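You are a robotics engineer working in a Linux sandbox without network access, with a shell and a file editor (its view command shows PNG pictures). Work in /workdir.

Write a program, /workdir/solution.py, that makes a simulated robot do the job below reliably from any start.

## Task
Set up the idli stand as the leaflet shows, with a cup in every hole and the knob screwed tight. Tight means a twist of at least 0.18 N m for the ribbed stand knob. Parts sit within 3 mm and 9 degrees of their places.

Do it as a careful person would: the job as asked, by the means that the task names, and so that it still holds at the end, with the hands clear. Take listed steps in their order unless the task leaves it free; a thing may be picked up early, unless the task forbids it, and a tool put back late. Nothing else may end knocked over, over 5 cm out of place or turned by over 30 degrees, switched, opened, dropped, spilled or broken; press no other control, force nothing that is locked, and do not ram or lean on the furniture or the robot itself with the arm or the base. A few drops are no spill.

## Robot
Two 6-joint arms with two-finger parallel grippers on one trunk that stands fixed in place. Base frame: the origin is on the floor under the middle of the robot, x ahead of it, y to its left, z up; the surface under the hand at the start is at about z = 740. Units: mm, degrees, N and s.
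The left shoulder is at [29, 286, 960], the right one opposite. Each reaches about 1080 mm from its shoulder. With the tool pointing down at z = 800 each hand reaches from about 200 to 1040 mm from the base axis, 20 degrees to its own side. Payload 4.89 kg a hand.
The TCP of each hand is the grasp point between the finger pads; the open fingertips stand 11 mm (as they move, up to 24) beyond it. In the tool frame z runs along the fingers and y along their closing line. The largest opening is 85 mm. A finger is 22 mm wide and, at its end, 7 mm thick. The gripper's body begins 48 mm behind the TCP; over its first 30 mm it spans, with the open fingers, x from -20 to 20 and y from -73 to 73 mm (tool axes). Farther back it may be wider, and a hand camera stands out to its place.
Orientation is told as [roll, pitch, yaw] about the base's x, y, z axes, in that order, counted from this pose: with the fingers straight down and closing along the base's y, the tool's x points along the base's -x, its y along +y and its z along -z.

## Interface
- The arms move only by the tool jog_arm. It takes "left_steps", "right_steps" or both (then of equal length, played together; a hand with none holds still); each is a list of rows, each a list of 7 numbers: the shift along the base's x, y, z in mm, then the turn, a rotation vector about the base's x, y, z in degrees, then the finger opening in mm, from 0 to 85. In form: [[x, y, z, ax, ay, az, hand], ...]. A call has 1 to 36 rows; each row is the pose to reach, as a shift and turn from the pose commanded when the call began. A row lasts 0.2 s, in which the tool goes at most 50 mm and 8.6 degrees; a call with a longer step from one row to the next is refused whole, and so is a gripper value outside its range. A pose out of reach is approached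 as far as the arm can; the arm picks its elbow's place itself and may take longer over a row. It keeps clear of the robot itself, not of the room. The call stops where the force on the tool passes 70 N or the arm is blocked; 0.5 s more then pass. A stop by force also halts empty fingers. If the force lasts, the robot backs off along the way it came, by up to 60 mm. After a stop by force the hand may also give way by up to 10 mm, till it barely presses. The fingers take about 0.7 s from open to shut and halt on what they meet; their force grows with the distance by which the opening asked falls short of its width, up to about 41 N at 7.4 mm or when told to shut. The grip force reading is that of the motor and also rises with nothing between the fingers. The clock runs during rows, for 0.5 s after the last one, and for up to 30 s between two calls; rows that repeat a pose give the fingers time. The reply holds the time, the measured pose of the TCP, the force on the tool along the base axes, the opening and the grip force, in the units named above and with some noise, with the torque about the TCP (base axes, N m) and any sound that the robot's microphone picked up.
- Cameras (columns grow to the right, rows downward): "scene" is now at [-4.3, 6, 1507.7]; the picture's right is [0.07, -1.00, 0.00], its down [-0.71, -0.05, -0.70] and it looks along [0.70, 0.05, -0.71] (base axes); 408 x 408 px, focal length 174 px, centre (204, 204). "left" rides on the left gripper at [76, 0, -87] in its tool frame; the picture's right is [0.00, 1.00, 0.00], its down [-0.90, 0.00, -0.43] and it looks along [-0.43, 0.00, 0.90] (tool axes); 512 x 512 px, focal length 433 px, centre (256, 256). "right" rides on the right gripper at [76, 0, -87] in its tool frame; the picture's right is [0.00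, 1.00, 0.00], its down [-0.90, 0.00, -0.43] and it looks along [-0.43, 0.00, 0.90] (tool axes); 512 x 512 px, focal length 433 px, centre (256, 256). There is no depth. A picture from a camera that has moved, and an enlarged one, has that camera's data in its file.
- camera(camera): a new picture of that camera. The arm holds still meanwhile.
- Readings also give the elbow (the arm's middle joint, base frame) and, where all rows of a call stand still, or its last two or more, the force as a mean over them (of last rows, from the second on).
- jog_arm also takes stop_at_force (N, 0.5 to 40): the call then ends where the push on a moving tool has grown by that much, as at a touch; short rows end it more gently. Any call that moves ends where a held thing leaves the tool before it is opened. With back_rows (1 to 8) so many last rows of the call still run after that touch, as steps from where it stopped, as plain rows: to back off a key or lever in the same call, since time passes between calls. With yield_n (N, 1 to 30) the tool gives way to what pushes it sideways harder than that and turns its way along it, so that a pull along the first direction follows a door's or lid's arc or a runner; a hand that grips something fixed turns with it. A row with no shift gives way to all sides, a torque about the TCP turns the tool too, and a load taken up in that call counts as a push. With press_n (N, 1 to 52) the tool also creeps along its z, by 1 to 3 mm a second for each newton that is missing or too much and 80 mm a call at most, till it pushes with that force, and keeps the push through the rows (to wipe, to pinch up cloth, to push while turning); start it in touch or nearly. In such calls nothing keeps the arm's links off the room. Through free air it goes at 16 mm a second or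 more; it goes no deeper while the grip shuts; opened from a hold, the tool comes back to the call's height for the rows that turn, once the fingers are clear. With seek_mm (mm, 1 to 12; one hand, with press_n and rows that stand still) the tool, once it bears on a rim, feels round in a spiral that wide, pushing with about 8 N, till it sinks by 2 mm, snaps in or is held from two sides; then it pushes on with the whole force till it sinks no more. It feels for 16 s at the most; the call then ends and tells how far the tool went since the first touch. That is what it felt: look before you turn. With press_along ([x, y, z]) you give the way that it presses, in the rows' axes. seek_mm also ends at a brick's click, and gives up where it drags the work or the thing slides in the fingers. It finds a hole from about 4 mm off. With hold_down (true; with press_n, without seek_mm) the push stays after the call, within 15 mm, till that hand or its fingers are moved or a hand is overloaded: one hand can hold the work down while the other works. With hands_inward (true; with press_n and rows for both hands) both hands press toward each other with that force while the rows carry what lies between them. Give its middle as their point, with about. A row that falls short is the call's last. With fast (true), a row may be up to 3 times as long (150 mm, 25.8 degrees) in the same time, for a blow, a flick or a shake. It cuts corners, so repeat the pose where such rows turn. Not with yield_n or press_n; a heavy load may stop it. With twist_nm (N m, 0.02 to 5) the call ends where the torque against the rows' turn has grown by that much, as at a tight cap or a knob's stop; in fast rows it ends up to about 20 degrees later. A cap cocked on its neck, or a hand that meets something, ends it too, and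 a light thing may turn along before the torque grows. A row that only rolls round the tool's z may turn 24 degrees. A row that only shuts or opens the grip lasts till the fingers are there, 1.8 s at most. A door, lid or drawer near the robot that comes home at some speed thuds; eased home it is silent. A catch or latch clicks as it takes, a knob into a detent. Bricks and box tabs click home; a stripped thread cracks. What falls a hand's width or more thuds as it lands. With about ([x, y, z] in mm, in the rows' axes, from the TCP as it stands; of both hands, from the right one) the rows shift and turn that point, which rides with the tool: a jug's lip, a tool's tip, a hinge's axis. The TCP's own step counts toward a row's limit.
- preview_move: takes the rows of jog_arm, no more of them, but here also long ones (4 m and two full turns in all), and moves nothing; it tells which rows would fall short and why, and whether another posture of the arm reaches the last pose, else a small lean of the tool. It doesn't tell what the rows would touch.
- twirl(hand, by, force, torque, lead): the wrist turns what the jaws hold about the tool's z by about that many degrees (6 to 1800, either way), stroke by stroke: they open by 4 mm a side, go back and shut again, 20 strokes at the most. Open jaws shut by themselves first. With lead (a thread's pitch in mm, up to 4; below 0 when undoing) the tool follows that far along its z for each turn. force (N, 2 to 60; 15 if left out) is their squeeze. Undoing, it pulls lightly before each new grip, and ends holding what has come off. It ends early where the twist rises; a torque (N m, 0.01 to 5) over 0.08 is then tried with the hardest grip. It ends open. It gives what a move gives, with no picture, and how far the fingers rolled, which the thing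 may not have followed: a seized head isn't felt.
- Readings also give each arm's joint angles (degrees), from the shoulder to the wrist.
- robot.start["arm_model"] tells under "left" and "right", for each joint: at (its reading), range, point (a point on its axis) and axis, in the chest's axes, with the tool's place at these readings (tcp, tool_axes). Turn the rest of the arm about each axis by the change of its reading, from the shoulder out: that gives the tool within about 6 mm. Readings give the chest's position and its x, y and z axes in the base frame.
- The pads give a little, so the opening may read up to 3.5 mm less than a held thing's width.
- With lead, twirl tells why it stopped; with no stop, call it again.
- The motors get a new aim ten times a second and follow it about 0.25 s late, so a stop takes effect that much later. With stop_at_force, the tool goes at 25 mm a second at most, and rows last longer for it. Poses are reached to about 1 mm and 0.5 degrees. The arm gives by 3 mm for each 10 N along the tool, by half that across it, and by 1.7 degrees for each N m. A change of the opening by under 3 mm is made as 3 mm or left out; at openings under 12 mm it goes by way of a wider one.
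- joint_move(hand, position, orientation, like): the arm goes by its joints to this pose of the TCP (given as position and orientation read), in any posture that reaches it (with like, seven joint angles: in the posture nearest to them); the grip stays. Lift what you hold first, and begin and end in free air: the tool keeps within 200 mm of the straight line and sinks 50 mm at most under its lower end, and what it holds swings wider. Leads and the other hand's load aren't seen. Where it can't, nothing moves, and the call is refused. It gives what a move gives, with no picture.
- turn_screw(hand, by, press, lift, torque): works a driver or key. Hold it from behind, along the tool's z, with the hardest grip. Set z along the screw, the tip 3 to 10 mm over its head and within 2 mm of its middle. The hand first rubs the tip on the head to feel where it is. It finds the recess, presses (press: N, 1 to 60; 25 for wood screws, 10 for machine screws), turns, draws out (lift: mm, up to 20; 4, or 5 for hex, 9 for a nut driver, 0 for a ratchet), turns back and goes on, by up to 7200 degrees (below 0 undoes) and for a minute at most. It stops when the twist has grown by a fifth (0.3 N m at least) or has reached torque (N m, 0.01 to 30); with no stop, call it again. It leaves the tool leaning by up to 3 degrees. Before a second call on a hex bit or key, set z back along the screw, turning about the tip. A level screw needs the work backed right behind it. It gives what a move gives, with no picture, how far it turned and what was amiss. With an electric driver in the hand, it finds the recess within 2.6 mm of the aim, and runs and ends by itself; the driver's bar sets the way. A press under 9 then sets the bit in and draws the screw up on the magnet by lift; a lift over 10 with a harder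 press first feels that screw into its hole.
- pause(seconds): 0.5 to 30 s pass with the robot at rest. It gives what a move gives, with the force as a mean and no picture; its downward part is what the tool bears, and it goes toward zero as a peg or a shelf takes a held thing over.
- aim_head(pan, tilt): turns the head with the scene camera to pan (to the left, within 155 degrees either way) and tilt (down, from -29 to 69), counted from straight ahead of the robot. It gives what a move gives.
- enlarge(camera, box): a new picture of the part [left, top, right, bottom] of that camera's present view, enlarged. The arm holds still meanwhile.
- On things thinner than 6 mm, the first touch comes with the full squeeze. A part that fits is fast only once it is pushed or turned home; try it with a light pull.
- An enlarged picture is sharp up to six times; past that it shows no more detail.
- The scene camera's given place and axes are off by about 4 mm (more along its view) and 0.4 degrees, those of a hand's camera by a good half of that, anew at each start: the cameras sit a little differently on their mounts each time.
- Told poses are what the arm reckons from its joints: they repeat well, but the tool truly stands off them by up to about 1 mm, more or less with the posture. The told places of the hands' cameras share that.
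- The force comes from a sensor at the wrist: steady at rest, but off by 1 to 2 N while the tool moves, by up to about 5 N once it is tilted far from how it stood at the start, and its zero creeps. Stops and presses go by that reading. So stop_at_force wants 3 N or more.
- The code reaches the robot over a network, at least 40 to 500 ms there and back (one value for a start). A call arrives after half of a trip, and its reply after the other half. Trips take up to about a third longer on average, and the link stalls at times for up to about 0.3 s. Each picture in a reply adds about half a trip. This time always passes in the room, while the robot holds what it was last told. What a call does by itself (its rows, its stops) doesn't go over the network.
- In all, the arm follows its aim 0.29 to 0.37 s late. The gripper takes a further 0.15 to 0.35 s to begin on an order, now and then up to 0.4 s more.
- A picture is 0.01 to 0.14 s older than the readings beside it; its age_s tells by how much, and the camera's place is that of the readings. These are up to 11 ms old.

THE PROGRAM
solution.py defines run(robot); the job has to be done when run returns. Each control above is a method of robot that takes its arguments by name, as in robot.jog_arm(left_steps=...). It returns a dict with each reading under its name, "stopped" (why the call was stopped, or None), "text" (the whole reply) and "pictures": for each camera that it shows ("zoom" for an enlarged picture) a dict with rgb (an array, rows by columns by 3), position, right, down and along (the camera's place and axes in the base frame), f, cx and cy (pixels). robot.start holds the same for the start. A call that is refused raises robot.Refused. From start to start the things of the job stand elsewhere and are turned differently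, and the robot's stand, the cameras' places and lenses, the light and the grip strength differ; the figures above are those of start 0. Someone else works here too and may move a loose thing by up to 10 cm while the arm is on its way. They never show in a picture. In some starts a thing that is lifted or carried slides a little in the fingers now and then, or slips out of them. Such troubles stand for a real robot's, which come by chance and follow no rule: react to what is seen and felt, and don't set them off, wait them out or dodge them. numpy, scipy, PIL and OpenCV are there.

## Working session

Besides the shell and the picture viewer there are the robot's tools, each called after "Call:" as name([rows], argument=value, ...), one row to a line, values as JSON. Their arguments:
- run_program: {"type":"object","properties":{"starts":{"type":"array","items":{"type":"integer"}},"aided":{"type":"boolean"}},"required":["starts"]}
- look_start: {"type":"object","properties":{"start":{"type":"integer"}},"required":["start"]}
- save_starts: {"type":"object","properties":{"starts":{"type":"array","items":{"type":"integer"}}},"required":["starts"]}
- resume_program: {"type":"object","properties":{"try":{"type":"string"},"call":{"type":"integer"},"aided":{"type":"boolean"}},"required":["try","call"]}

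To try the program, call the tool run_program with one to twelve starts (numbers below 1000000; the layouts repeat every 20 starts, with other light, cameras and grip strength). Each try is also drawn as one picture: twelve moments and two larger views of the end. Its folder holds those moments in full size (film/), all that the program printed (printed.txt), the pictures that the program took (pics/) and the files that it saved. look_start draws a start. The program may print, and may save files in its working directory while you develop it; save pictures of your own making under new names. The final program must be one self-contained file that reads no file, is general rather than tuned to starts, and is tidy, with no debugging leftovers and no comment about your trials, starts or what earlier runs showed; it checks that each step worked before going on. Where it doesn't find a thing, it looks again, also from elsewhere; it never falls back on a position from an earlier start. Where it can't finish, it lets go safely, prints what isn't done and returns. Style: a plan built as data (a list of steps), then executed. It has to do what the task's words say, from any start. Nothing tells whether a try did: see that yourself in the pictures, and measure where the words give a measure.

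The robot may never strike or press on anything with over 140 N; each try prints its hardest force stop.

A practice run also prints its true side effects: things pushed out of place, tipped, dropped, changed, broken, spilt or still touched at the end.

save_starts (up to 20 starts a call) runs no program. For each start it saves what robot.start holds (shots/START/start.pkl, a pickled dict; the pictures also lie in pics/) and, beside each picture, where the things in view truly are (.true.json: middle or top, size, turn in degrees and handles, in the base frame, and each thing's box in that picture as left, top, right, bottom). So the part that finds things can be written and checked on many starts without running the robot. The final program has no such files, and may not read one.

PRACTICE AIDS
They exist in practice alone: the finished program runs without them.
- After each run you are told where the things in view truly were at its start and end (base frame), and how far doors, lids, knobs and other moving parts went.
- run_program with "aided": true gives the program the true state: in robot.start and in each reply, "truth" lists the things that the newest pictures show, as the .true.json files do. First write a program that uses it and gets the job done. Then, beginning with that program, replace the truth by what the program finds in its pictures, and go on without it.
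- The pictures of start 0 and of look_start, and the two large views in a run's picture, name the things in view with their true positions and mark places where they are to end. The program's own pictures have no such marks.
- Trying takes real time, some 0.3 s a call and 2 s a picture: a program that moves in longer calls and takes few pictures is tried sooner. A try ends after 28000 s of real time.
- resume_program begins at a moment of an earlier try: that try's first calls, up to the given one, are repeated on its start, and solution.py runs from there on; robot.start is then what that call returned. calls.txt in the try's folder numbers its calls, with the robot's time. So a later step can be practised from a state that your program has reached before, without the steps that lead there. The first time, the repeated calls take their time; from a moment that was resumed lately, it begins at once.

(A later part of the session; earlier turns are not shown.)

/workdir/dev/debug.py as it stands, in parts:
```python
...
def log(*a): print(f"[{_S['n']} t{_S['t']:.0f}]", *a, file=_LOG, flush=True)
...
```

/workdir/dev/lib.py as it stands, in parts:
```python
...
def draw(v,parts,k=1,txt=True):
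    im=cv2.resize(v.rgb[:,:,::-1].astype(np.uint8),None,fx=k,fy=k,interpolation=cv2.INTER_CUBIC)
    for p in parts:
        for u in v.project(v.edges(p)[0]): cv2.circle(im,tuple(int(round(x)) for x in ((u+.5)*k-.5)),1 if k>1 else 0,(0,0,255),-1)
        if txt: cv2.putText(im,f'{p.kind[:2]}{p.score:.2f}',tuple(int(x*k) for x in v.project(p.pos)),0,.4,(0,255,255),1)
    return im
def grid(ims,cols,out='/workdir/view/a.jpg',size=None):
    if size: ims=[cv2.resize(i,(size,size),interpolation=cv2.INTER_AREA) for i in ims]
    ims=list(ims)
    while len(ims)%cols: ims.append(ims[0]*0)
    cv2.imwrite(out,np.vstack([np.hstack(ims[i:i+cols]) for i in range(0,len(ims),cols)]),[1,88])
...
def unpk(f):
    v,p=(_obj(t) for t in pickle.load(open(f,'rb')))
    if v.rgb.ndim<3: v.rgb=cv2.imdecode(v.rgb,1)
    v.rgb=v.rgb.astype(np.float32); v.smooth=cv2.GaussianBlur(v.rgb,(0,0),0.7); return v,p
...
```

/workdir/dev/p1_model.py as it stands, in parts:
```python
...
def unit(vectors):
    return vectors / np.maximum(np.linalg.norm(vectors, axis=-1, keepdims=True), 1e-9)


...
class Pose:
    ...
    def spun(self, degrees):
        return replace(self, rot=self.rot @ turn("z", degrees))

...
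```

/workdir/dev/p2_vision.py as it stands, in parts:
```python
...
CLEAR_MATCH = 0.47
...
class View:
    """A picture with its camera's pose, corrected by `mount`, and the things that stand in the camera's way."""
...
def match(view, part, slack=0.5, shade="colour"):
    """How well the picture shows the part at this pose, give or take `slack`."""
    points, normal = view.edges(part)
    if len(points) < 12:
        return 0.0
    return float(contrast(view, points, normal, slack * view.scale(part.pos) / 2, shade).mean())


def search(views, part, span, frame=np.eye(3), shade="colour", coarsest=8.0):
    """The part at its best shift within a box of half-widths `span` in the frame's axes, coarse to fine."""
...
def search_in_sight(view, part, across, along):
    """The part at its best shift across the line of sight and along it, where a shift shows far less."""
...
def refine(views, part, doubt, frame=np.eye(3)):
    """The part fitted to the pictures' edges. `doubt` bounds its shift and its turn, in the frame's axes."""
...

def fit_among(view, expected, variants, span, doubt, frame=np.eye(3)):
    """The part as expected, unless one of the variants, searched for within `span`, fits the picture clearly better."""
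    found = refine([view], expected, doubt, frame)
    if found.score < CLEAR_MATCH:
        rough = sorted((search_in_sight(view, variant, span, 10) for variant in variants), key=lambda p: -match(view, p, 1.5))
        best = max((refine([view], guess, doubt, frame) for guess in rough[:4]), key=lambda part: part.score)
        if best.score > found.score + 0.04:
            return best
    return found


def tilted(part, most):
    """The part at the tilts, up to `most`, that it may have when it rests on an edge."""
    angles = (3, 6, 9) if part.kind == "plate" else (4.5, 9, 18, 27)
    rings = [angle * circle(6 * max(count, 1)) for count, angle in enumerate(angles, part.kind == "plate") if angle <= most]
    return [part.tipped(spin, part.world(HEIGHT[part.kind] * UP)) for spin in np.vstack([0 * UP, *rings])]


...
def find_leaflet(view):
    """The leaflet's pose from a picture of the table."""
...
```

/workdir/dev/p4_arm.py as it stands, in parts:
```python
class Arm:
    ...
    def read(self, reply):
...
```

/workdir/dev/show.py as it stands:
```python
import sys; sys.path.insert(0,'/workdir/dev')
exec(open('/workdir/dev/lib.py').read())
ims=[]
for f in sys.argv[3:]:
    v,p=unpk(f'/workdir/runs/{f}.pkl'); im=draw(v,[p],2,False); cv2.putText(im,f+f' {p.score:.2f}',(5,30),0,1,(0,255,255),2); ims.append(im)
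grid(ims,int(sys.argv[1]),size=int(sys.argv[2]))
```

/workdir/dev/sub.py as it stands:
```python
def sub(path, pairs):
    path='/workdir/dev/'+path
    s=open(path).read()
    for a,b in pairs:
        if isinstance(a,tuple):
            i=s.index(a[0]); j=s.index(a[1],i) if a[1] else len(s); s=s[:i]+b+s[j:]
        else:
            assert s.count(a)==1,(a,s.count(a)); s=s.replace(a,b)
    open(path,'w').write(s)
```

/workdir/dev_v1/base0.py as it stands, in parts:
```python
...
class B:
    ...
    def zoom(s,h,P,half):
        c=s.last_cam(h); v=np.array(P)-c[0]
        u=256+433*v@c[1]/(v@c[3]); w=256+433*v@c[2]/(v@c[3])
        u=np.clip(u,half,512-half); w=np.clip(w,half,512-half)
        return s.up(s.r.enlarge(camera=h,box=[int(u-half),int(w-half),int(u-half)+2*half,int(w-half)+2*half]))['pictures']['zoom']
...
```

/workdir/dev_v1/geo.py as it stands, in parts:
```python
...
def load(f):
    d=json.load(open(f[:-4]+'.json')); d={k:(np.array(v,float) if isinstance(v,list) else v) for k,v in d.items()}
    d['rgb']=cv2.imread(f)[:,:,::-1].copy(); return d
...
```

```bash
cd /workdir; python3 dev/show.py 3 520 016_start37/o272_measur 016_start38/o232_measur 016_start38/o394_measur 016_start34/o046_loc_spacer 016_start30/o104_loc_plate 016_start27/o196_loc_cup
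```

```text
Traceback (most recent call last):
  File "/workdir/dev/show.py", line 5, in <module>
    v,p=unpk(f'/workdir/runs/{f}.pkl'); im=draw(v,[p],2,False); cv2.putText(im,f+f' {p.score:.2f}',(5,30),0,1,(0,255,255),2); ims.append(im)
        ~~~~^^^^^^^^^^^^^^^^^^^^^^^^^^
  File "<string>", line 25, in unpk
FileNotFoundError: [Errno 2] No such file or directory: '/workdir/runs/016_start38/o394_measur.pkl'
```

View /workdir/view/a.jpg

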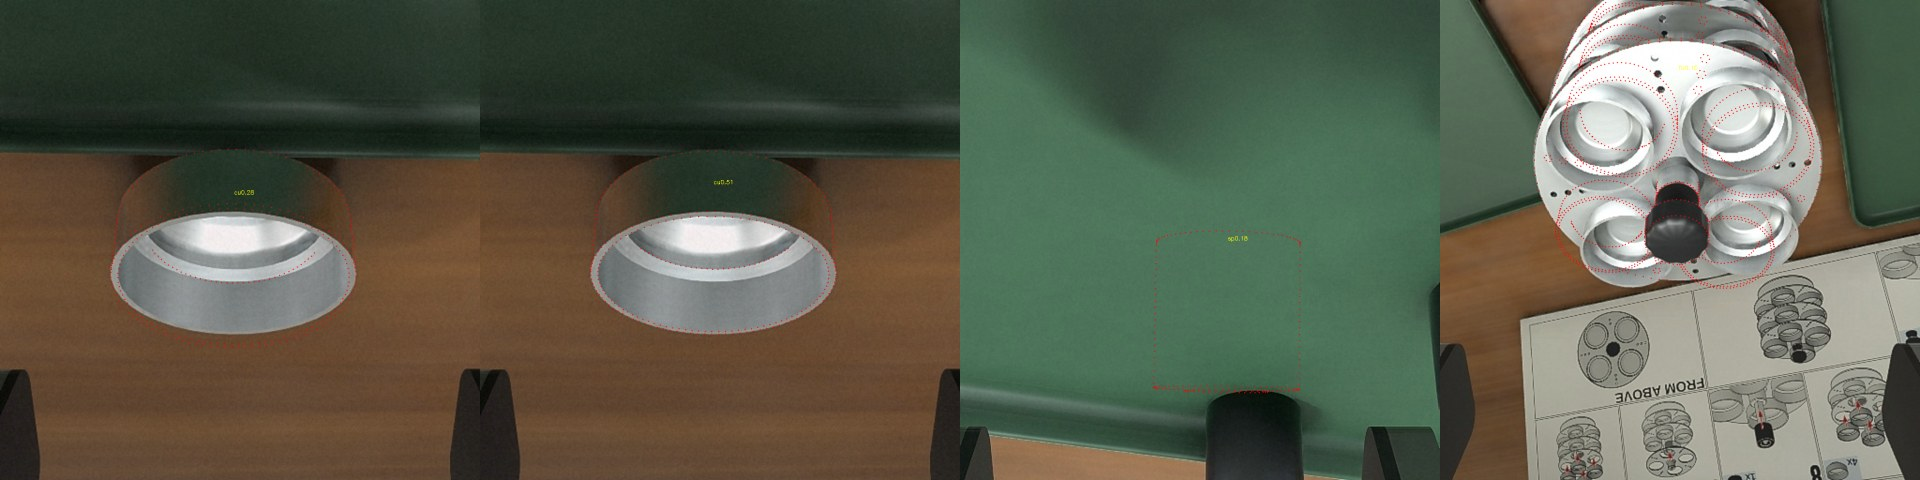

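```bash
cd /workdir; grep -l "t821\]   measure_held cup" runs/016*/log.txt; grep -l "t496\]   measure_held plate" runs/016*/log.txt; python3 dev/show.py 3 520 016_start37/o272_measur 016_start38/o232_measur 016_start39/o394_measur 016_start34/o046_loc_spacer 016_start30/o104_loc_plate 016_start27/o196_loc_cup && echo ok; ls runs/002_start1/pics runs/003_start0/pics | head -60
```

```text
runs/016_start39/log.txt
runs/016_start38/log.txt
ok
runs/002_start1/pics:
000_left.json
000_left.png
000_right.json
000_right.png
000_scene.json
000_scene.png

runs/003_start0/pics:
000_left.json
000_left.png
000_right.json
000_right.png
000_scene.json
000_scene.png
003_zoom.json
003_zoom.png
004_zoom.json
004_zoom.png
```

View /workdir/view/a.jpg

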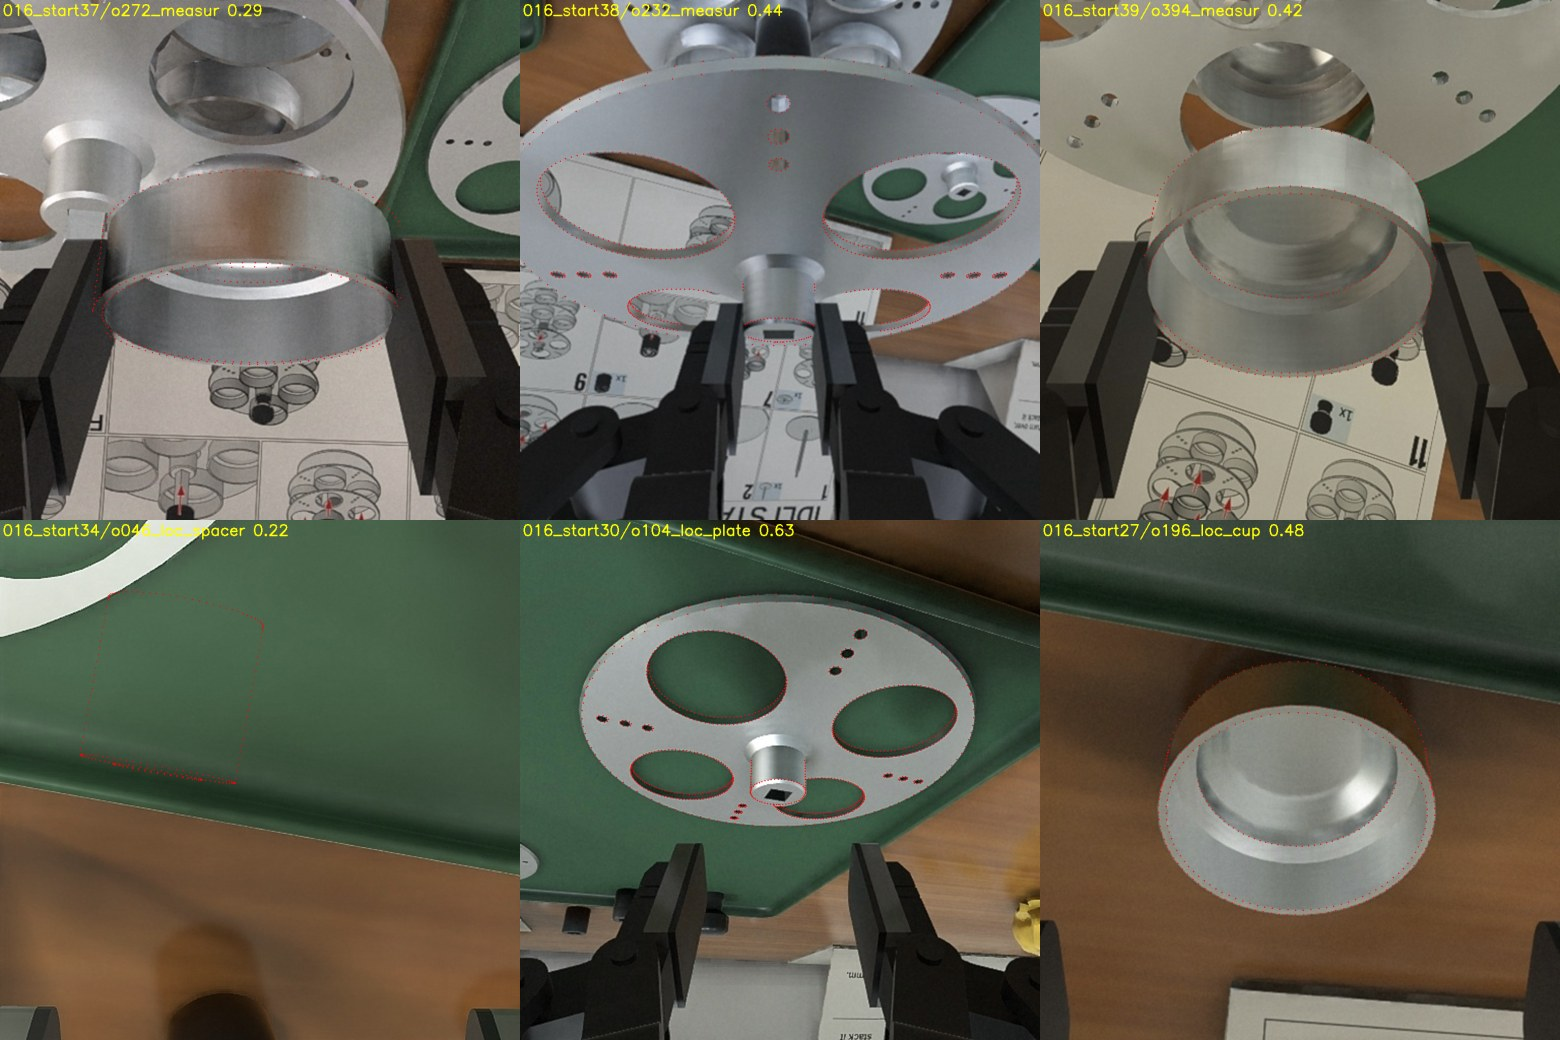

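```bash
cd /workdir; ls runs/004_start0/pics runs/005_start0/pics | tr '\n' ' '; python3 - <<'EOF'
import cv2,glob,numpy as np
fs=sorted(glob.glob('runs/003_start0/pics/*zoom.png')+glob.glob('runs/004_start0/pics/*zoom.png'))[:6]
ims=[cv2.resize(cv2.imread(f),(600,600),interpolation=cv2.INTER_CUBIC) for f in fs]
while len(ims)%3: ims.append(ims[0]*0)
cv2.imwrite('view/b.jpg',np.vstack([np.hstack(ims[i:i+3]) for i in range(0,len(ims),3)])); print(fs)
EOF
```

```text
runs/004_start0/pics: 000_left.json 000_left.png 000_right.json 000_right.png 000_scene.json 000_scene.png 002_left.json 002_left.png 005_zoom.json 005_zoom.png 007_zoom.json 007_zoom.png 010_zoom.json 010_zoom.png 011_zoom.json 011_zoom.png 013_zoom.json 013_zoom.png 017_zoom.json 017_zoom.png 018_left.json 018_left.png 021_zoom.json 021_zoom.png 023_zoom.json 023_zoom.png 026_zoom.json 026_zoom.png 028_zoom.json 028_zoom.png  runs/005_start0/pics: 000_left.json 000_left.png 000_right.json 000_right.png 000_scene.json 000_scene.png 002_zoom.json 002_zoom.png 005_zoom.json 005_zoom.png 007_zoom.json 007_zoom.png 015_right.json 015_right.png 019_left.json 019_left.png 020_zoom.json 020_zoom.png 021_zoom.json 021_zoom.png 024_zoom.json 024_zoom.png 027_zoom.json 027_zoom.png 029_zoom.json 029_zoom.png 030_zoom.json 030_zoom.png 038_left.json 038_left.png ['runs/003_start0/pics/003_zoom.png', 'runs/003_start0/pics/004_zoom.png', 'runs/004_start0/pics/005_zoom.png', 'runs/004_start0/pics/007_zoom.png', 'runs/004_start0/pics/010_zoom.png', 'runs/004_start0/pics/011_zoom.png']
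```

View /workdir/view/b.jpg

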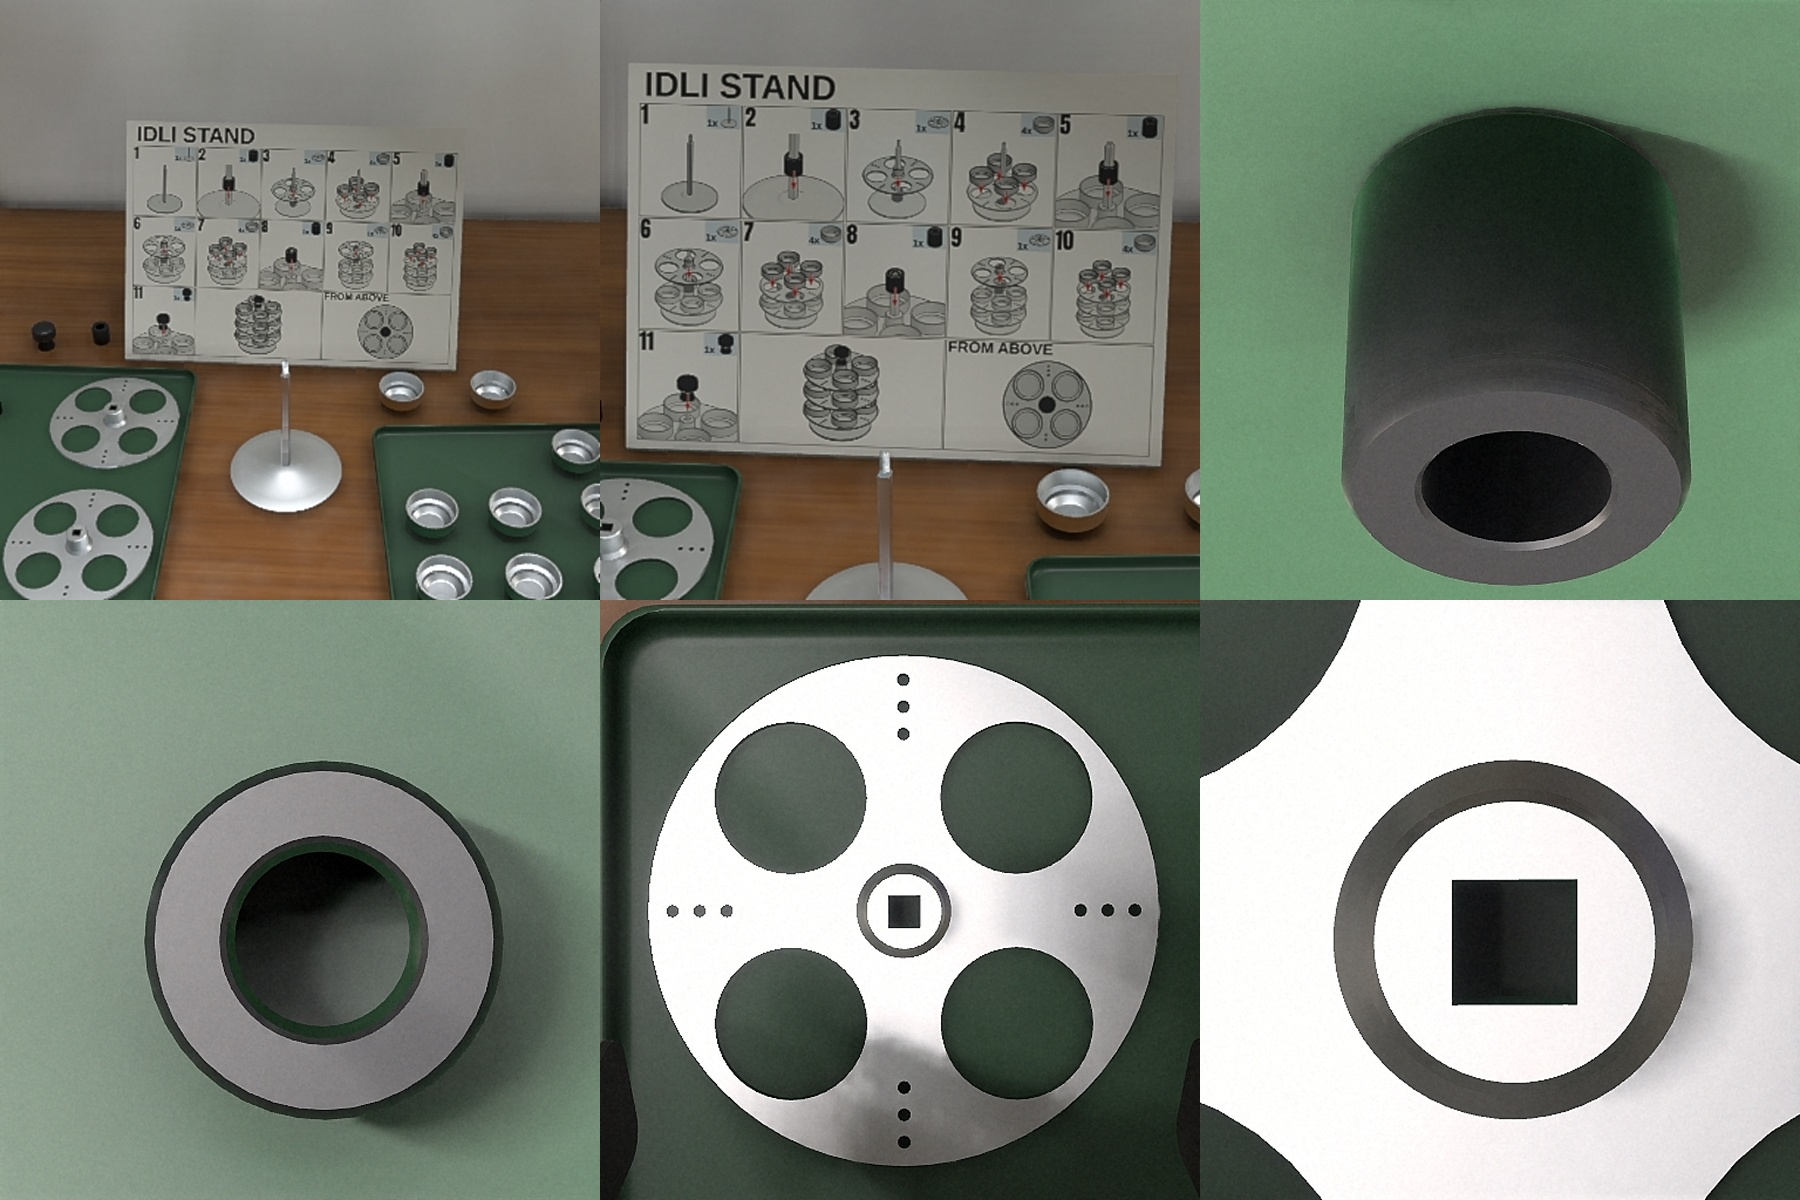

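```bash
cd /workdir; cat > dev/t14.py <<'EOF'
import sys; sys.path.insert(0,'dev')
from lib import *
v,p=unpk('runs/016_start37/o272_measur.pkl'); print(p.pos,p.tilt,p.score,[type(s).__name__ for s in v.screens])
F=v.screens[0]; closing=F.rot[:,1]; ahead=unit(np.cross(closing,p.rot[:,2])); frame=np.column_stack([ahead,closing,np.cross(ahead,closing)])
q=p
for i in range(3):
    q=fit_among(v,q,tilted(q,5),4,(2,2,2,1,3,0),frame); print(q.pos,q.rot[:,2]@frame,q.tilt,q.score)
r=p
for i in range(4):
    r=refine([v],r,(2,2,2,1,3,0),frame); print(r.pos,r.tilt,r.score)
grid([draw(v,[p],2),draw(v,[q],2)],2,size=800)
# margins of the survey
def pic(f):
    d=json.load(open(f[:-4]+'.json')); d['rgb']=cv2.imread(f)[:,:,::-1]; return d
for run in sorted(glob.glob('runs/016*')):
    try: vs=[View(load(f[:-4])) for f in sorted(glob.glob(run+'/pics/*zoom.png'))[:3]]
    except Exception as e: print(e); break
    print(run,[round(find_leaflet(v).score,2) for v in vs], open(run+'/log.txt').read().split('find_stand')[1].split('\n')[0])
EOF
sed -n 1,20p dev/geo.py; python3 dev/t14.py; grep -h "detect" runs/016*/log.txt | awk '{print NF-3}' | tr '\n' ' '
```

```text
import json,cv2,numpy as np
def load(f):
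    d=json.load(open(f[:-4]+'.json')); d={k:(np.array(v,float) if isinstance(v,list) else v) for k,v in d.items()}
    d['rgb']=cv2.imread(f)[:,:,::-1].copy(); return d
def ray(p,u,v): return p['along']+p['right']*(u-p['cx'])/p['f']+p['down']*(v-p['cy'])/p['f']
def onz(p,u,v,z):
    r=ray(p,u,v); return p['position']+r*(z-p['position'][2])/r[2]
def onplane(p,u,v,P,n):
    r=ray(p,u,v); n=np.array(n,float); return p['position']+r*((np.array(P)-p['position'])@n)/(r@n)
[683.07  96.83 855.74] 5.645324232458951 0.292883038520813 ['Fingers', 'Stand']
[686.49  96.59 854.39] [-0.03 -0.    1.  ] 4.045384492079091 0.4009503126144409
[687.83  96.5  853.85] [-0.03  0.    1.  ] 3.7214513188075418 0.4102836847305298
[687.96  96.5  853.79] [-0.03  0.    1.  ] 3.695033810986879 0.41010618209838867
[686.49  96.59 854.39] 4.045384492079091 0.4009503126144409
[687.83  96.5  853.85] 3.7214513188075418 0.4102836847305298
[687.96  96.5  853.79] 3.695033810986879 0.41010618209838867
[687.98  96.5  853.79] 3.6926808679044525 0.4106472134590149
[Errno 2] No such file or directory: 'runs/016_start24/pics/008_.json'
19 19 18 14 6 18 0 1 19 19 18 18 19 19 19 19 19 19 19 19 10 19 7 19 
```

```bash
cd /workdir; cat > /tmp/e.py <<'EOF'
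exec(open('dev/sub.py').read())
sub('p2_vision.py',[
(('def fit_among(','def tilted('),'''def settle(view, part, doubt, frame):
    """The part refined for as long as its fit is unclear and still gets better."""
    part = refine([view], part, doubt, frame)
    while part.score < CLEAR_MATCH and (better := refine([view], part, doubt, frame)).score > part.score + 0.015:
        part = better
    return part


def fit_among(view, expected, variants, span, doubt, frame=np.eye(3)):
    """The part as expected, unless one of the variants, searched for within `span`, fits the picture clearly better."""
    found = settle(view, expected, doubt, frame)
    if found.score < CLEAR_MATCH:
        rough = sorted((search_in_sight(view, variant, span, 10) for variant in variants), key=lambda p: -match(view, p, 1.5))
        best = max((settle(view, guess, doubt, frame) for guess in rough[:4]), key=lambda part: part.score)
        if best.score > found.score + 0.04:
            return best
    return found


'''),
])
EOF
python3 /tmp/e.py; cat > dev/t14.py <<'EOF'
import sys; sys.path.insert(0,'dev')
from lib import *
for run in sorted(glob.glob('runs/01[56]*')):
    vs=[View(load(f)) for f in sorted(glob.glob(run+'/pics/*zoom.png'))[:3]]
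    print(run,[round(find_leaflet(v).score,2) for v in vs], open(run+'/log.txt').read().split('find_stand')[1].split('\n')[0])
EOF
python3 dev/t14.py
python3 - <<'EOF'
import re,glob,collections,numpy as np
S=collections.defaultdict(list)
for f in glob.glob('/workdir/runs/016*/log.txt'):
    for l in open(f):
        m=re.search(r'\]\s+(locate|measure_held|fit_stand|sight_rod|inspect True|inspect False|find_stand) (\w+) .* s(-?[\d.]+)',l)
        if m: S[m[1],m[2]].append(float(m[3]))
for k in sorted(S): v=np.sort(S[k]); print(k,len(v),v[:5],np.median(v),v[-4:])
EOF
grep -h "inspect False" runs/016*/log.txt | awk '$0~/ s0\.(2[7-9]|[3-9])/' | cut -c1-150; grep -h " rod " runs/016*/log.txt | grep -v STEP| awk '{print $5,$6}' | tr '\n' ' '
```

```text
runs/015_start1 [0.77, 0.79, 0.79]  foot [690.2  53.4 740. ] y0.0 tilt0.0 s0.51 
runs/015_start3 [0.76, 0.78, 0.78]  foot [834.   62.7 740. ] y0.0 tilt0.0 s0.53 
runs/015_start4 [0.77, 0.79, 0.8]  foot [621.9 108.1 740. ] y0.0 tilt0.0 s0.52 
runs/015_start5 [0.79, 0.77, 0.76]  foot [616.2  97.1 740. ] y0.0 tilt0.0 s0.53 
runs/015_start7 [0.75, 0.77, 0.76]  foot [762.2  57.9 740. ] y0.0 tilt0.0 s0.55 
runs/015_start8 [0.76, 0.77, 0.73]  foot [817.6  70.5 740. ] y0.0 tilt0.0 s0.45 
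runs/016_start24 [0.79, 0.79, 0.79]  foot [635.1 112.6 740. ] y0.0 tilt0.0 s0.53 
runs/016_start27 [0.75, 0.78, 0.76]  foot [760.2  53.8 740. ] y0.0 tilt0.0 s0.54 
runs/016_start28 [0.78, 0.79, 0.73]  foot [833.5  51.1 740. ] y0.0 tilt0.0 s0.48 
runs/016_start29 [0.76, 0.78, 0.78]  foot [794.3  67.5 740. ] y0.0 tilt0.0 s0.54 
runs/016_start30 [0.77, 0.8, 0.79]  foot [756.2 105.9 740. ] y0.0 tilt0.0 s0.50 
runs/016_start32 [0.79, 0.72, 0.58]  foot [790.7 175.8 740. ] y0.0 tilt0.0 s0.51 
runs/016_start33 [0.78, 0.8, 0.79]  foot [686.  172.3 740. ] y0.0 tilt0.0 s0.53 
runs/016_start34 [0.78, 0.77, 0.76]  foot [695.5  73.8 740. ] y0.0 tilt0.0 s0.54 
runs/016_start36 [0.77, 0.74, 0.66]  foot [737.2 220.6 740. ] y0.0 tilt0.0 s0.47 
runs/016_start37 [0.77, 0.78, 0.78]  foot [715.4  65.1 740. ] y0.0 tilt0.0 s0.52 
runs/016_start38 [0.78, 0.79, 0.8]  foot [665.5 116.3 740. ] y0.0 tilt0.0 s0.54 
runs/016_start39 [0.79, 0.77, 0.79]  foot [700.1 109.  740. ] y0.0 tilt0.0 s0.49 
('find_stand', 'foot') 22 [0.41 0.42 0.44 0.45 0.47] 0.525 [0.54 0.55 0.7  0.7 ]
('fit_stand', 'foot') 306 [0.21 0.28 0.28 0.28 0.29] 0.42 [0.58 0.61 0.62 0.63]
('inspect False', 'cup') 13 [0.18 0.2  0.21 0.24 0.24] 0.27 [0.32 0.32 0.36 0.48]
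('inspect False', 'knob') 1 [0.46] 0.46 [0.46]
('inspect False', 'plate') 4 [0.03 0.06 0.06 0.18] 0.06 [0.03 0.06 0.06 0.18]
('inspect False', 'spacer') 18 [0.05 0.06 0.07 0.07 0.07] 0.095 [0.13 0.13 0.18 0.22]
('inspect True', 'cup') 300 [0.33 0.33 0.33 0.33 0.33] 0.43 [0.53 0.53 0.54 0.55]
('inspect True', 'knob') 24 [0.44 0.45 0.46 0.47 0.47] 0.49 [0.52 0.52 0.53 0.53]
('inspect True', 'plate') 36 [0.42 0.44 0.44 0.44 0.45] 0.52 [0.57 0.58 0.59 0.59]
('inspect True', 'spacer') 36 [0.44 0.46 0.48 0.48 0.48] 0.52 [0.55 0.55 0.57 0.6 ]
('locate', 'cup') 202 [0.47 0.47 0.48 0.48 0.48] 0.545 [0.65 0.66 0.66 0.67]
('locate', 'knob') 57 [0.09 0.11 0.11 0.11 0.11] 0.16 [0.39 0.39 0.4  0.45]
('locate', 'plate') 89 [0.59 0.61 0.62 0.62 0.62] 0.65 [0.71 0.71 0.72 0.73]
('locate', 'spacer') 57 [0.16 0.22 0.22 0.23 0.23] 0.53 [0.57 0.57 0.58 0.58]
('measure_held', 'cup') 146 [0.29 0.37 0.38 0.38 0.38] 0.47 [0.56 0.57 0.58 0.6 ]
('measure_held', 'knob') 12 [0.37 0.4  0.4  0.41 0.42] 0.43 [0.44 0.45 0.45 0.45]
('measure_held', 'plate') 36 [0.41 0.42 0.43 0.44 0.44] 0.47 [0.51 0.52 0.52 0.53]
('measure_held', 'spacer') 36 [0.47 0.48 0.49 0.5  0.5 ] 0.54 [0.57 0.57 0.58 0.6 ]
('sight_rod', 'foot') 92 [0.38 0.4  0.42 0.42 0.42] 0.51 [0.58 0.58 0.61 0.61]
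[171 t414]   inspect False cup [836.4  35.4 763.8] y1.0 tilt3.4 s0.48  off [ 2.4 -2.8 -5.8]
[301 t623]   inspect False cup [765.  136.9 814.3] y39.3 tilt0.1 s0.32  off [ 0.8  1.5 -0.4]
[306 t640]   inspect False cup [818.5 153.4 807.2] y9.2 tilt10.1 s0.27  off [-9.6  6.3 -8.1]
[431 t920]   inspect False cup [753.3 200.8 860.4] y19.4 tilt0.7 s0.32  off [ 0.3 -0.4 -0.2]
[178 t376]   inspect False cup [664.3  47.8 768.7] y48.1 tilt0.5 s0.30  off [ 0.3  0.4 -0.5]
[291 t606]   inspect False cup [680.3  97.8 807.3] y-6.7 tilt9.4 s0.27  off [-10.    0.3  -8.2]
[291 t606]   inspect False cup [736.4  29.3 807.2] y-6.4 tilt9.9 s0.36  off [-9.4  7.1 -8.3]
[505 t1122]   inspect False cup [719.   91.4 859.8] y25.8 tilt0.1 s0.31  off [-0.1 -0.2 -0.3]
[538 t1199]   inspect False knob [679.5 105.9 891.5] y-34.6 tilt8.2 s0.46  off [ 2.5 -1.5 -6.6]
1.2]  1.2]  1.3]  1.2]  1.3]  1.2]  1.2]  1.2]  1.3]  1.3]  1.3]  1.3]  1.3]  1.4]  1.4]  1.4]  1.2]  1.2]  1.3]  1.3]  1.2]  1.3]  1.2]  1.2]  1.3]  1.4]  1.4]  1.4]  1.2]  1.2]  1.3]  1.2]  1.1]  1.1]  1.1]  1.1]  1.3]  1.2]  1.3]  1.3]  1.3]  1.3]  1.4]  1.4]  1.4]  1.1]  1.1]  1. ] 1.2]  1.1]  1.2]  1.2]  1.2]  1.4]  1.4]  1.4]  1.2]  1.2]  1.3]  1.3]  1.2]  1.2]  1.2]  1.2]  1.3]  1.3]  1.3]  
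```

```bash
cd /workdir; grep -H -E "t414\]   inspect False|t1199\]   inspect False|t376\]   inspect False|t1122\]   inspect False|fit_stand.* s0.2[0-8]" runs/016*/log.txt | cut -c1-170; grep -A8 -B8 "t1199\]   inspect False" runs/016*/log.txt | cut -c22-200; grep -h "t414\]" runs/016_start27/log.txt | cut -c1-170
```

```text
runs/016_start29/log.txt:[171 t414]   inspect False cup [836.4  35.4 763.8] y1.0 tilt3.4 s0.48  off [ 2.4 -2.8 -5.8]
runs/016_start32/log.txt:[538 t1320]   fit_stand foot [791.5 174.8 739.7] y9.4 tilt0.0 s0.28  moved [-0.3  0.5]
runs/016_start34/log.txt:[178 t376]   inspect False cup [664.3  47.8 768.7] y48.1 tilt0.5 s0.30  off [ 0.3  0.4 -0.5]
runs/016_start37/log.txt:[499 t1060]   fit_stand foot [719.1  58.3 739.8] y-6.7 tilt0.0 s0.21  moved [ 1.2 -3.2]
runs/016_start38/log.txt:[492 t1089]   fit_stand foot [673.5 106.8 739. ] y26.0 tilt0.0 s0.28  moved [-0.7 -1.1]
runs/016_start38/log.txt:[505 t1122]   inspect False cup [719.   91.4 859.8] y25.8 tilt0.1 s0.31  off [-0.1 -0.2 -0.3]
runs/016_start38/log.txt:[538 t1199]   inspect False knob [679.5 105.9 891.5] y-34.6 tilt8.2 s0.46  off [ 2.5 -1.5 -6.6]
runs/016_start39/log.txt:[518 t1248]   fit_stand foot [696.7 107.8 739.5] y-7.8 tilt0.0 s0.28  moved [0.4 1.7]
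txt-[519 t1159]   sight_rod foot [674.7 106.9 739.2] y25.7 tilt0.0 s0.57  moved [0.2 0.2]
txt-[519 t1159]  take left knob [776.3 500.9 744. ] score 18.0 lean 0 yaw 20
txt-[522 t1168]   locate spacer [774.8 504.5 741.9] y-1.5 tilt18.7 s0.26  moved [-1.5  3.7 -2.1]
txt-[522 t1168]   locate knob [773.9 504.2 741.1] y0.0 tilt0.0 s0.35  moved [-2.4  3.3 -2.9]
txt-[529 t1184]   measure_held knob [675.3 106.7 916.4] y-34.1 tilt0.3 s0.44  slid [-0.2 -0.3  1. ] spun 0.0 w29.7
txt-[530 t1184]   fit_stand foot [674.4 107.4 739.6] y25.5 tilt0.0 s0.35  moved [-0.2  0.5]
txt-[535 t1195]    > stopped in row 8 (left hand): touch [675.2, 106.6, 930.0] F [1.3, -3.5, 1.4] M [0.02, 0.05, 0.0] w 29.7
txt-[535 t1195]   lower over seat [-0.  -1.2 -4.3]
txt:[538 t1199]   inspect False knob [679.5 105.9 891.5] y-34.6 tilt8.2 s0.46  off [ 2.5 -1.5 -6.6]
txt-[542 t1205]   fit_stand foot [674.3 107.2 739.7] y25.6 tilt0.0 s0.32  moved [-0.4 -0.1]
txt-[542 t1205]   inspect True knob [675.8 106.  893.7] y25.6 tilt0.4 s0.44  off [ 1.3 -1.2 -4. ]
txt-[542 t1205] STEP screw the knob tight cpu 198
txt-[546 t1286]    > fingers rolled: 1050.0 [674.6, 107.0, 929.1] F [-0.2, 0.1, 0.1] M [-0.04, 0.01, 0.0] w 44.0
txt-[546 t1286]    > strokes: 7 [674.6, 107.0, 929.1] F [-0.2, 0.1, 0.1] M [-0.04, 0.01, 0.0] w 44.0
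txt-[547 t1351]    > fingers rolled: 900.0 [674.3, 106.4, 926.1] F [0.2, 0.2, -0.5] M [-0.05, 0.04, -0.02] w 44.0
txt-[547 t1351]    > strokes: 6 [674.3, 106.4, 926.1] F [0.2, 0.2, -0.5] M [-0.05, 0.04, -0.02] w 44.0
txt-[548 t1386]    > fingers rolled: 202.0 [674.5, 106.5, 926.1] F [0.2, 0.0, 0.2] M [-0.01, 0.06, -0.01] w 44.0
[188 t414]    > stopped in row 8 (right hand): touch [732.8, 17.2, 800.9] F [0.6, 0.7, 2.5] M [-0.13, 0.07, -0.01] w 51.2
[188 t414]   lower over seat [ 1.4 -0.2 -2.5]
```

```bash
cd /workdir; grep -B6 -A14 "t414\]   inspect False" runs/016_start29/log.txt | cut -c1-170; grep -B5 -A5 "t1060\]   fit_stand" runs/016_start37/log.txt | cut -c1-170; python3 dev/show.py 3 560 016_start29/o171_inspec 016_start34/o178_inspec 016_start37/o499_fit_st 016_start38/o538_inspec 016_start38/o522_loc_knob 016_start38/o505_inspec && echo ok
```

```text
[151 t352]  take left cup [ 652.6 -268.5  744. ] score 10.7 lean 0 yaw -40
[155 t383]   locate cup [ 652.5 -269.2  744. ] y0.0 tilt0.0 s0.58  moved [-0.1 -0.7  0. ]
[162 t396]   measure_held cup [833.1  38.3 809.2] y1.0 tilt0.1 s0.48  slid [ 1.2  0.8 -0. ] spun -0.0 w51.5
[163 t396]   fit_stand foot [799.7  71.4 740.6] y0.9 tilt0.0 s0.38  moved [1.4 1.2]
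[168 t410]    > stopped in row 8 (left hand): touch [833.3, 37.8, 800.8] F [0.2, 0.2, 0.7] M [-0.03, 0.01, 0.01] w 51.5
[168 t410]   lower over seat [ 1.3 -1.3 -2. ]
[171 t414]   inspect False cup [836.4  35.4 763.8] y1.0 tilt3.4 s0.48  off [ 2.4 -2.8 -5.8]
[175 t421]   fit_stand foot [798.8  71.2 740.3] y1.3 tilt0.0 s0.41  moved [-0.9 -0.3]
[175 t421]   inspect True cup [831.8 105.6 769.4] y1.3 tilt0.2 s0.43  off [0.6 0.4 0.1]
[175 t421]   inspect True cup [765.1 103.6 768.5] y1.3 tilt0.2 s0.43  off [ 0.4 -0.  -0.7]
[175 t421]   inspect True cup [766.9  36.7 768.4] y1.3 tilt0.3 s0.41  off [ 0.6 -0.4 -0.8]
[175 t421]   inspect True cup [833.1  39.3 769.6] y1.3 tilt0.4 s0.45  off [0.3 0.6 0.4]
[175 t421] STEP check the cups of plate 1 cpu 63
[179 t432]   fit_stand foot [798.7  71.1 740.5] y1.5 tilt0.0 s0.43  moved [-0.1 -0. ]
[179 t432]   inspect True cup [831.5 105.4 769.5] y1.5 tilt0.3 s0.44  off [ 0.6  0.1 -0. ]
[179 t432]   inspect True cup [764.9 103.4 768.7] y1.5 tilt0.4 s0.43  off [ 0.4 -0.1 -0.8]
[179 t432]   inspect True cup [766.6  36.6 768.5] y1.5 tilt0.5 s0.40  off [ 0.4 -0.4 -1. ]
[179 t432]   inspect True cup [832.8  39.2 769.8] y1.5 tilt0.4 s0.46  off [0.1 0.4 0.3]
[179 t432] STEP slide spacer 2 down the rod cpu 69
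[189 t453]   rod [1.5 1.3] 
[189 t453]   sight_rod foot [799.5  70.8 739.7] y1.5 tilt0.0 s0.54  moved [ 0.8 -0.4]
[486 t1027]   inspect True cup [678.8  33.4 860.2] y-146.5 tilt0.3 s0.42  off [-2.3  1.1 -0. ]
[486 t1027] STEP set cup 4 into plate 3 cpu 150
[486 t1027]  take right cup [619.5 248.1 744. ] score 14.3 lean 0 yaw 40
[491 t1045]   locate cup [619.8 250.5 743.3] y0.0 tilt0.0 s0.51  moved [ 0.3  2.4 -0.7]
[498 t1060]   measure_held cup [746.9  25.4 899.5] y-86.3 tilt0.5 s0.50  slid [-0.1  0.6  0.1] spun 0.0 w51.7
[499 t1060]   fit_stand foot [719.1  58.3 739.8] y-6.7 tilt0.0 s0.21  moved [ 1.2 -3.2]
[504 t1073]    > stopped in row 7 (right hand): touch [748.2, 21.8, 891.9] F [-1.4, 1.7, -0.1] M [-0.21, -0.12, 0.02] w 51.7
[504 t1073]   lower over seat [ 0.1  0.6 -1.7]
[507 t1076]   inspect True cup [747.   23.3 859.6] y-86.5 tilt0.2 s0.46  off [-1.4  1.8 -1.1]
[507 t1076] STEP check the cups of plate 3 cpu 157
[512 t1090]   fit_stand foot [718.1  59.1 740.3] y-6.7 tilt0.0 s0.40  moved [-1.   0.8]
ok
```

View /workdir/view/a.jpg

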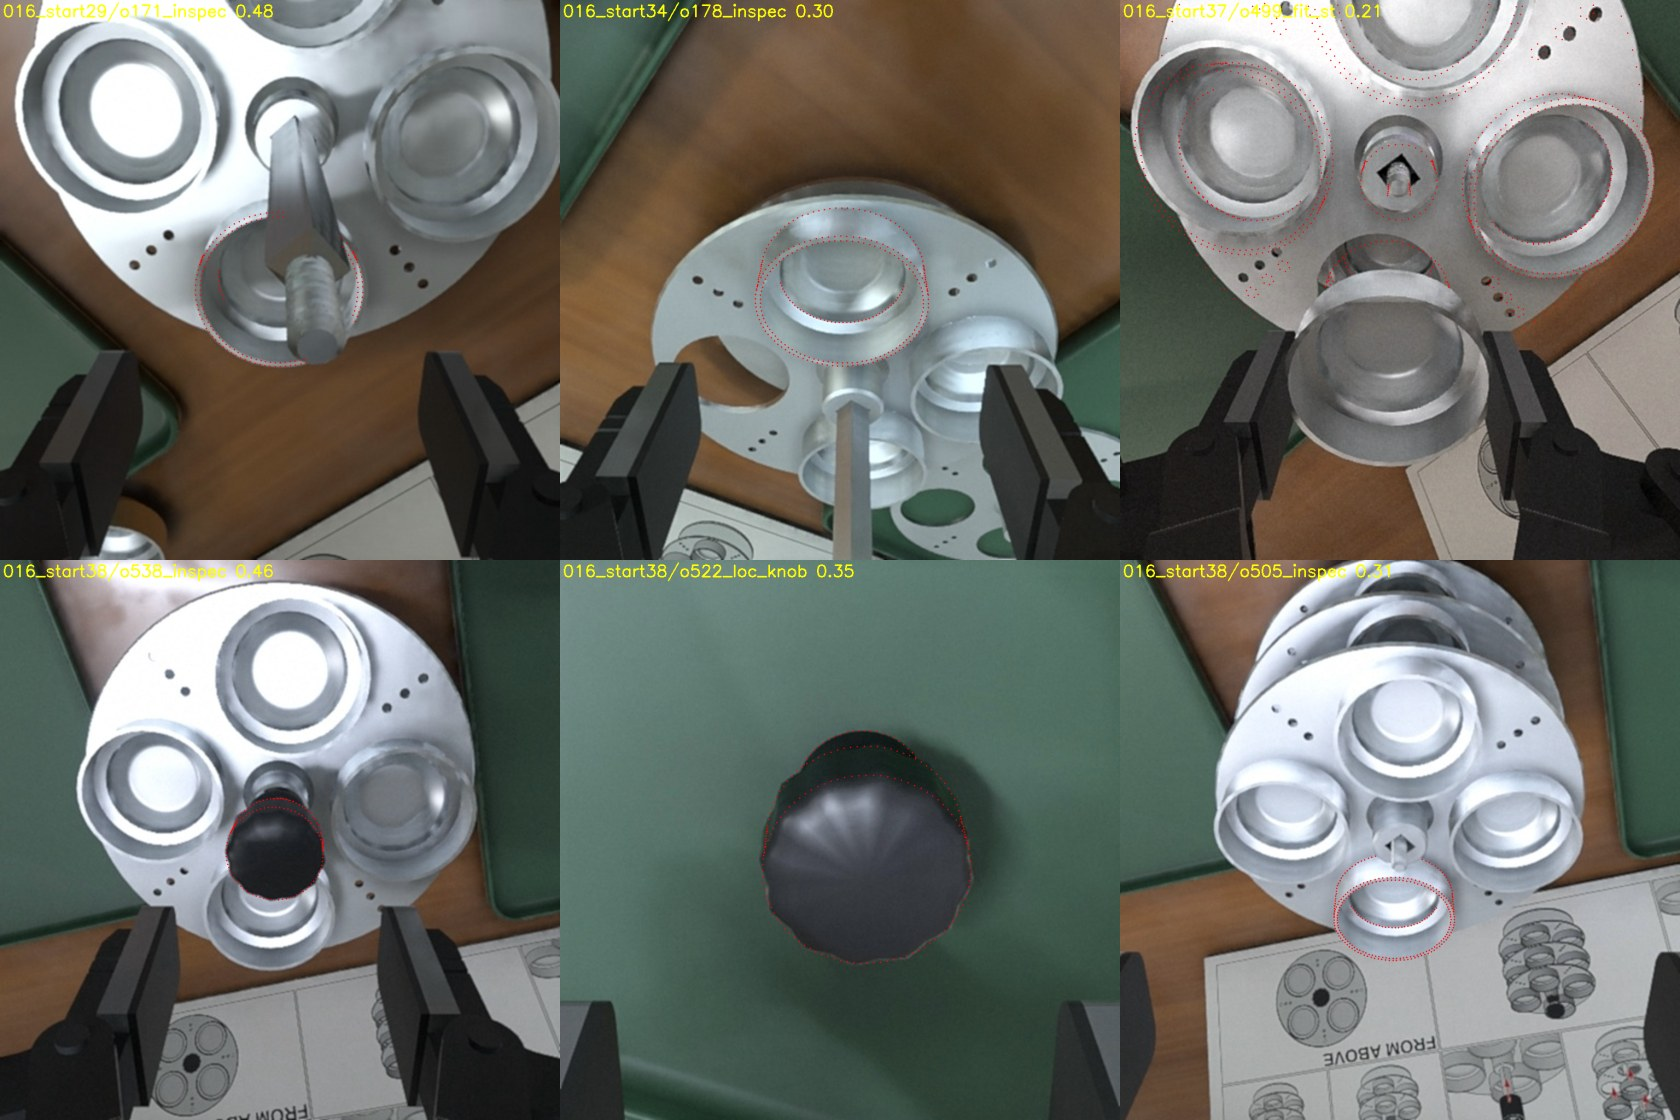

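```bash
cd /workdir; grep -E "fit_stand|mount|sight_rod|inspect True plate" runs/016_start37/log.txt | cut -c1-140 | tail -28; cat > dev/t15.py <<'EOF'
import sys; sys.path.insert(0,'dev')
from lib import *
v,p=unpk('runs/016_start37/o499_fit_st.pkl'); print(p.pos,p.yaw,p.score,[(q.kind,round(q.yaw,1)) for q in p.load if q.kind=='plate'])
q=p
for i in range(5):
    q=refine([v],q,(2,2,1,0,0,3)); print(q.pos,q.yaw,q.score)
k=replace(p,pos=np.array([717.9,61.5,740]))
for sp in (-3,-2,-1,0,1,2,3):
    g=search([v],k.spun(sp),(6,6,0),coarsest=3.); r=refine([v],g,(2,2,1,0,0,3)); print(sp,g.pos,round(match(v,g,2.),2),r.pos,round(r.yaw,1),round(r.score,2))
EOF
python3 dev/t15.py
```

```text
[125 t272]   fit_stand foot [717.5  59.4 738.9] y-6.7 tilt0.0 s0.49  moved [-0.1 -1.2]
[145 t309]   fit_stand foot [717.6  59.7 739.9] y-7.1 tilt0.0 s0.46  moved [0.1 0.3]
[165 t346]   fit_stand foot [718.3  59.8 740. ] y-6.9 tilt0.0 s0.50  moved [0.7 0.1]
[179 t381]   fit_stand foot [717.7  59.1 740.9] y-6.9 tilt0.0 s0.41  moved [-0.6 -0.8]
[189 t397]   sight_rod foot [719.   58.5 740.3] y-6.5 tilt0.0 s0.52  moved [ 1.2 -0.6]
[200 t419]   fit_stand foot [717.3  58.8 741.1] y-5.8 tilt0.0 s0.41  moved [-1.7  0.3]
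[221 t454]   sight_rod foot [718.7  58.7 740.5] y-6.5 tilt0.0 s0.48  moved [-0.2  0.4]
[232 t474]   fit_stand foot [717.3  59.3 740.5] y-6.3 tilt0.0 s0.35  moved [-1.4  0.6]
[242 t492]   inspect True plate [719.   58.6 821.9] y-6.4 tilt0.1 s0.56  off [ 0.2 -0.2 -0.1]
[254 t524]   fit_stand foot [717.9  59.8 739.5] y-6.4 tilt0.0 s0.45  moved [-0.9  1. ]
[291 t606]   fit_stand foot [718.6  58.8 740.3] y-6.5 tilt0.0 s0.46  moved [ 1.3 -0.6]
[305 t650]   fit_stand foot [717.3  60.1 739.5] y-6.7 tilt0.0 s0.40  moved [-1.3  1.2]
[324 t686]   fit_stand foot [717.5  60.3 739.8] y-6.4 tilt0.0 s0.43  moved [0.2 0.2]
[343 t723]   fit_stand foot [717.7  61.1 739.3] y-6.6 tilt0.0 s0.38  moved [0.1 0.8]
[356 t754]   fit_stand foot [718.8  59.5 739.7] y-6.1 tilt0.0 s0.42  moved [ 1.1 -1.6]
[366 t776]   sight_rod foot [719.   58.6 739.4] y-6.5 tilt0.0 s0.47  moved [ 0.2 -0.9]
[377 t800]   fit_stand foot [718.2  59.9 739.8] y-6.5 tilt0.0 s0.42  moved [-0.8  1.3]
[397 t833]   sight_rod foot [719.1  58.8 740.1] y-6.5 tilt0.0 s0.50  moved [-0.1 -0.8]
[409 t858]   fit_stand foot [718.5  60.1 739.8] y-6.5 tilt0.0 s0.41  moved [-0.7  1.3]
[417 t879]   inspect True plate [719.   59.3 867.8] y-6.3 tilt0.1 s0.48  off [-0.4 -0.6 -0.2]
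[431 t916]   fit_stand foot [717.8  60.4 739.5] y-6.4 tilt0.0 s0.43  moved [-1.7  0.6]
[451 t957]   fit_stand foot [717.7  60.7 739.7] y-6.6 tilt0.0 s0.44  moved [-0.1  0.3]
[472 t1002]   fit_stand foot [717.9  61.5 739.2] y-6.7 tilt0.0 s0.37  moved [0.2 0.8]
[499 t1060]   fit_stand foot [719.1  58.3 739.8] y-6.7 tilt0.0 s0.21  moved [ 1.2 -3.2]
[512 t1090]   fit_stand foot [718.1  59.1 740.3] y-6.7 tilt0.0 s0.40  moved [-1.   0.8]
[522 t1116]   sight_rod foot [718.4  58.3 739.6] y-6.7 tilt0.0 s0.48  moved [ 0.3 -0.8]
[533 t1148]   fit_stand foot [719.   59.6 739.9] y-6.9 tilt0.0 s0.41  moved [0.6 1.3]
[560 t1359]   fit_stand foot [717.   60.2 739.8] y-9.7 tilt0.0 s0.37  moved [-1.8  0.6]
[719.07  58.3  739.76] -6.662211522635907 0.20582731068134308 [('plate', np.float64(0.2)), ('plate', np.float64(0.5)), ('plate', np.float64(0.2))]
[719.18  58.3  739.61] -6.624179261673444 0.2082449495792389
[719.25  58.26 739.55] -6.558350439972819 0.2106975018978119
[719.32  58.21 739.5 ] -6.469967088918517 0.2118188738822937
[719.33  58.2  739.5 ] -6.453641758763131 0.21215923130512238
[719.34  58.2  739.49] -6.44948280241501 0.21266767382621765
-3 [717.15  60.42 740.  ] 0.4 [717.34  60.45 739.93] -10.0 0.38
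-2 [717.9   59.72 740.  ] 0.31 [717.96  59.81 739.71] -8.9 0.28
-1 [718.51  59.11 740.  ] 0.29 [718.56  59.15 739.54] -7.9 0.24
0 [718.93  58.36 740.  ] 0.26 [719.08  58.32 739.74] -6.7 0.21
1 [719.54  57.75 740.  ] 0.24 [719.67  57.73 739.56] -5.7 0.21
2 [720.01  57.14 740.  ] 0.23 [720.14  57.14 739.6 ] -4.8 0.2
3 [720.57  56.39 740.  ] 0.22 [720.64  56.49 739.68] -3.8 0.19
```

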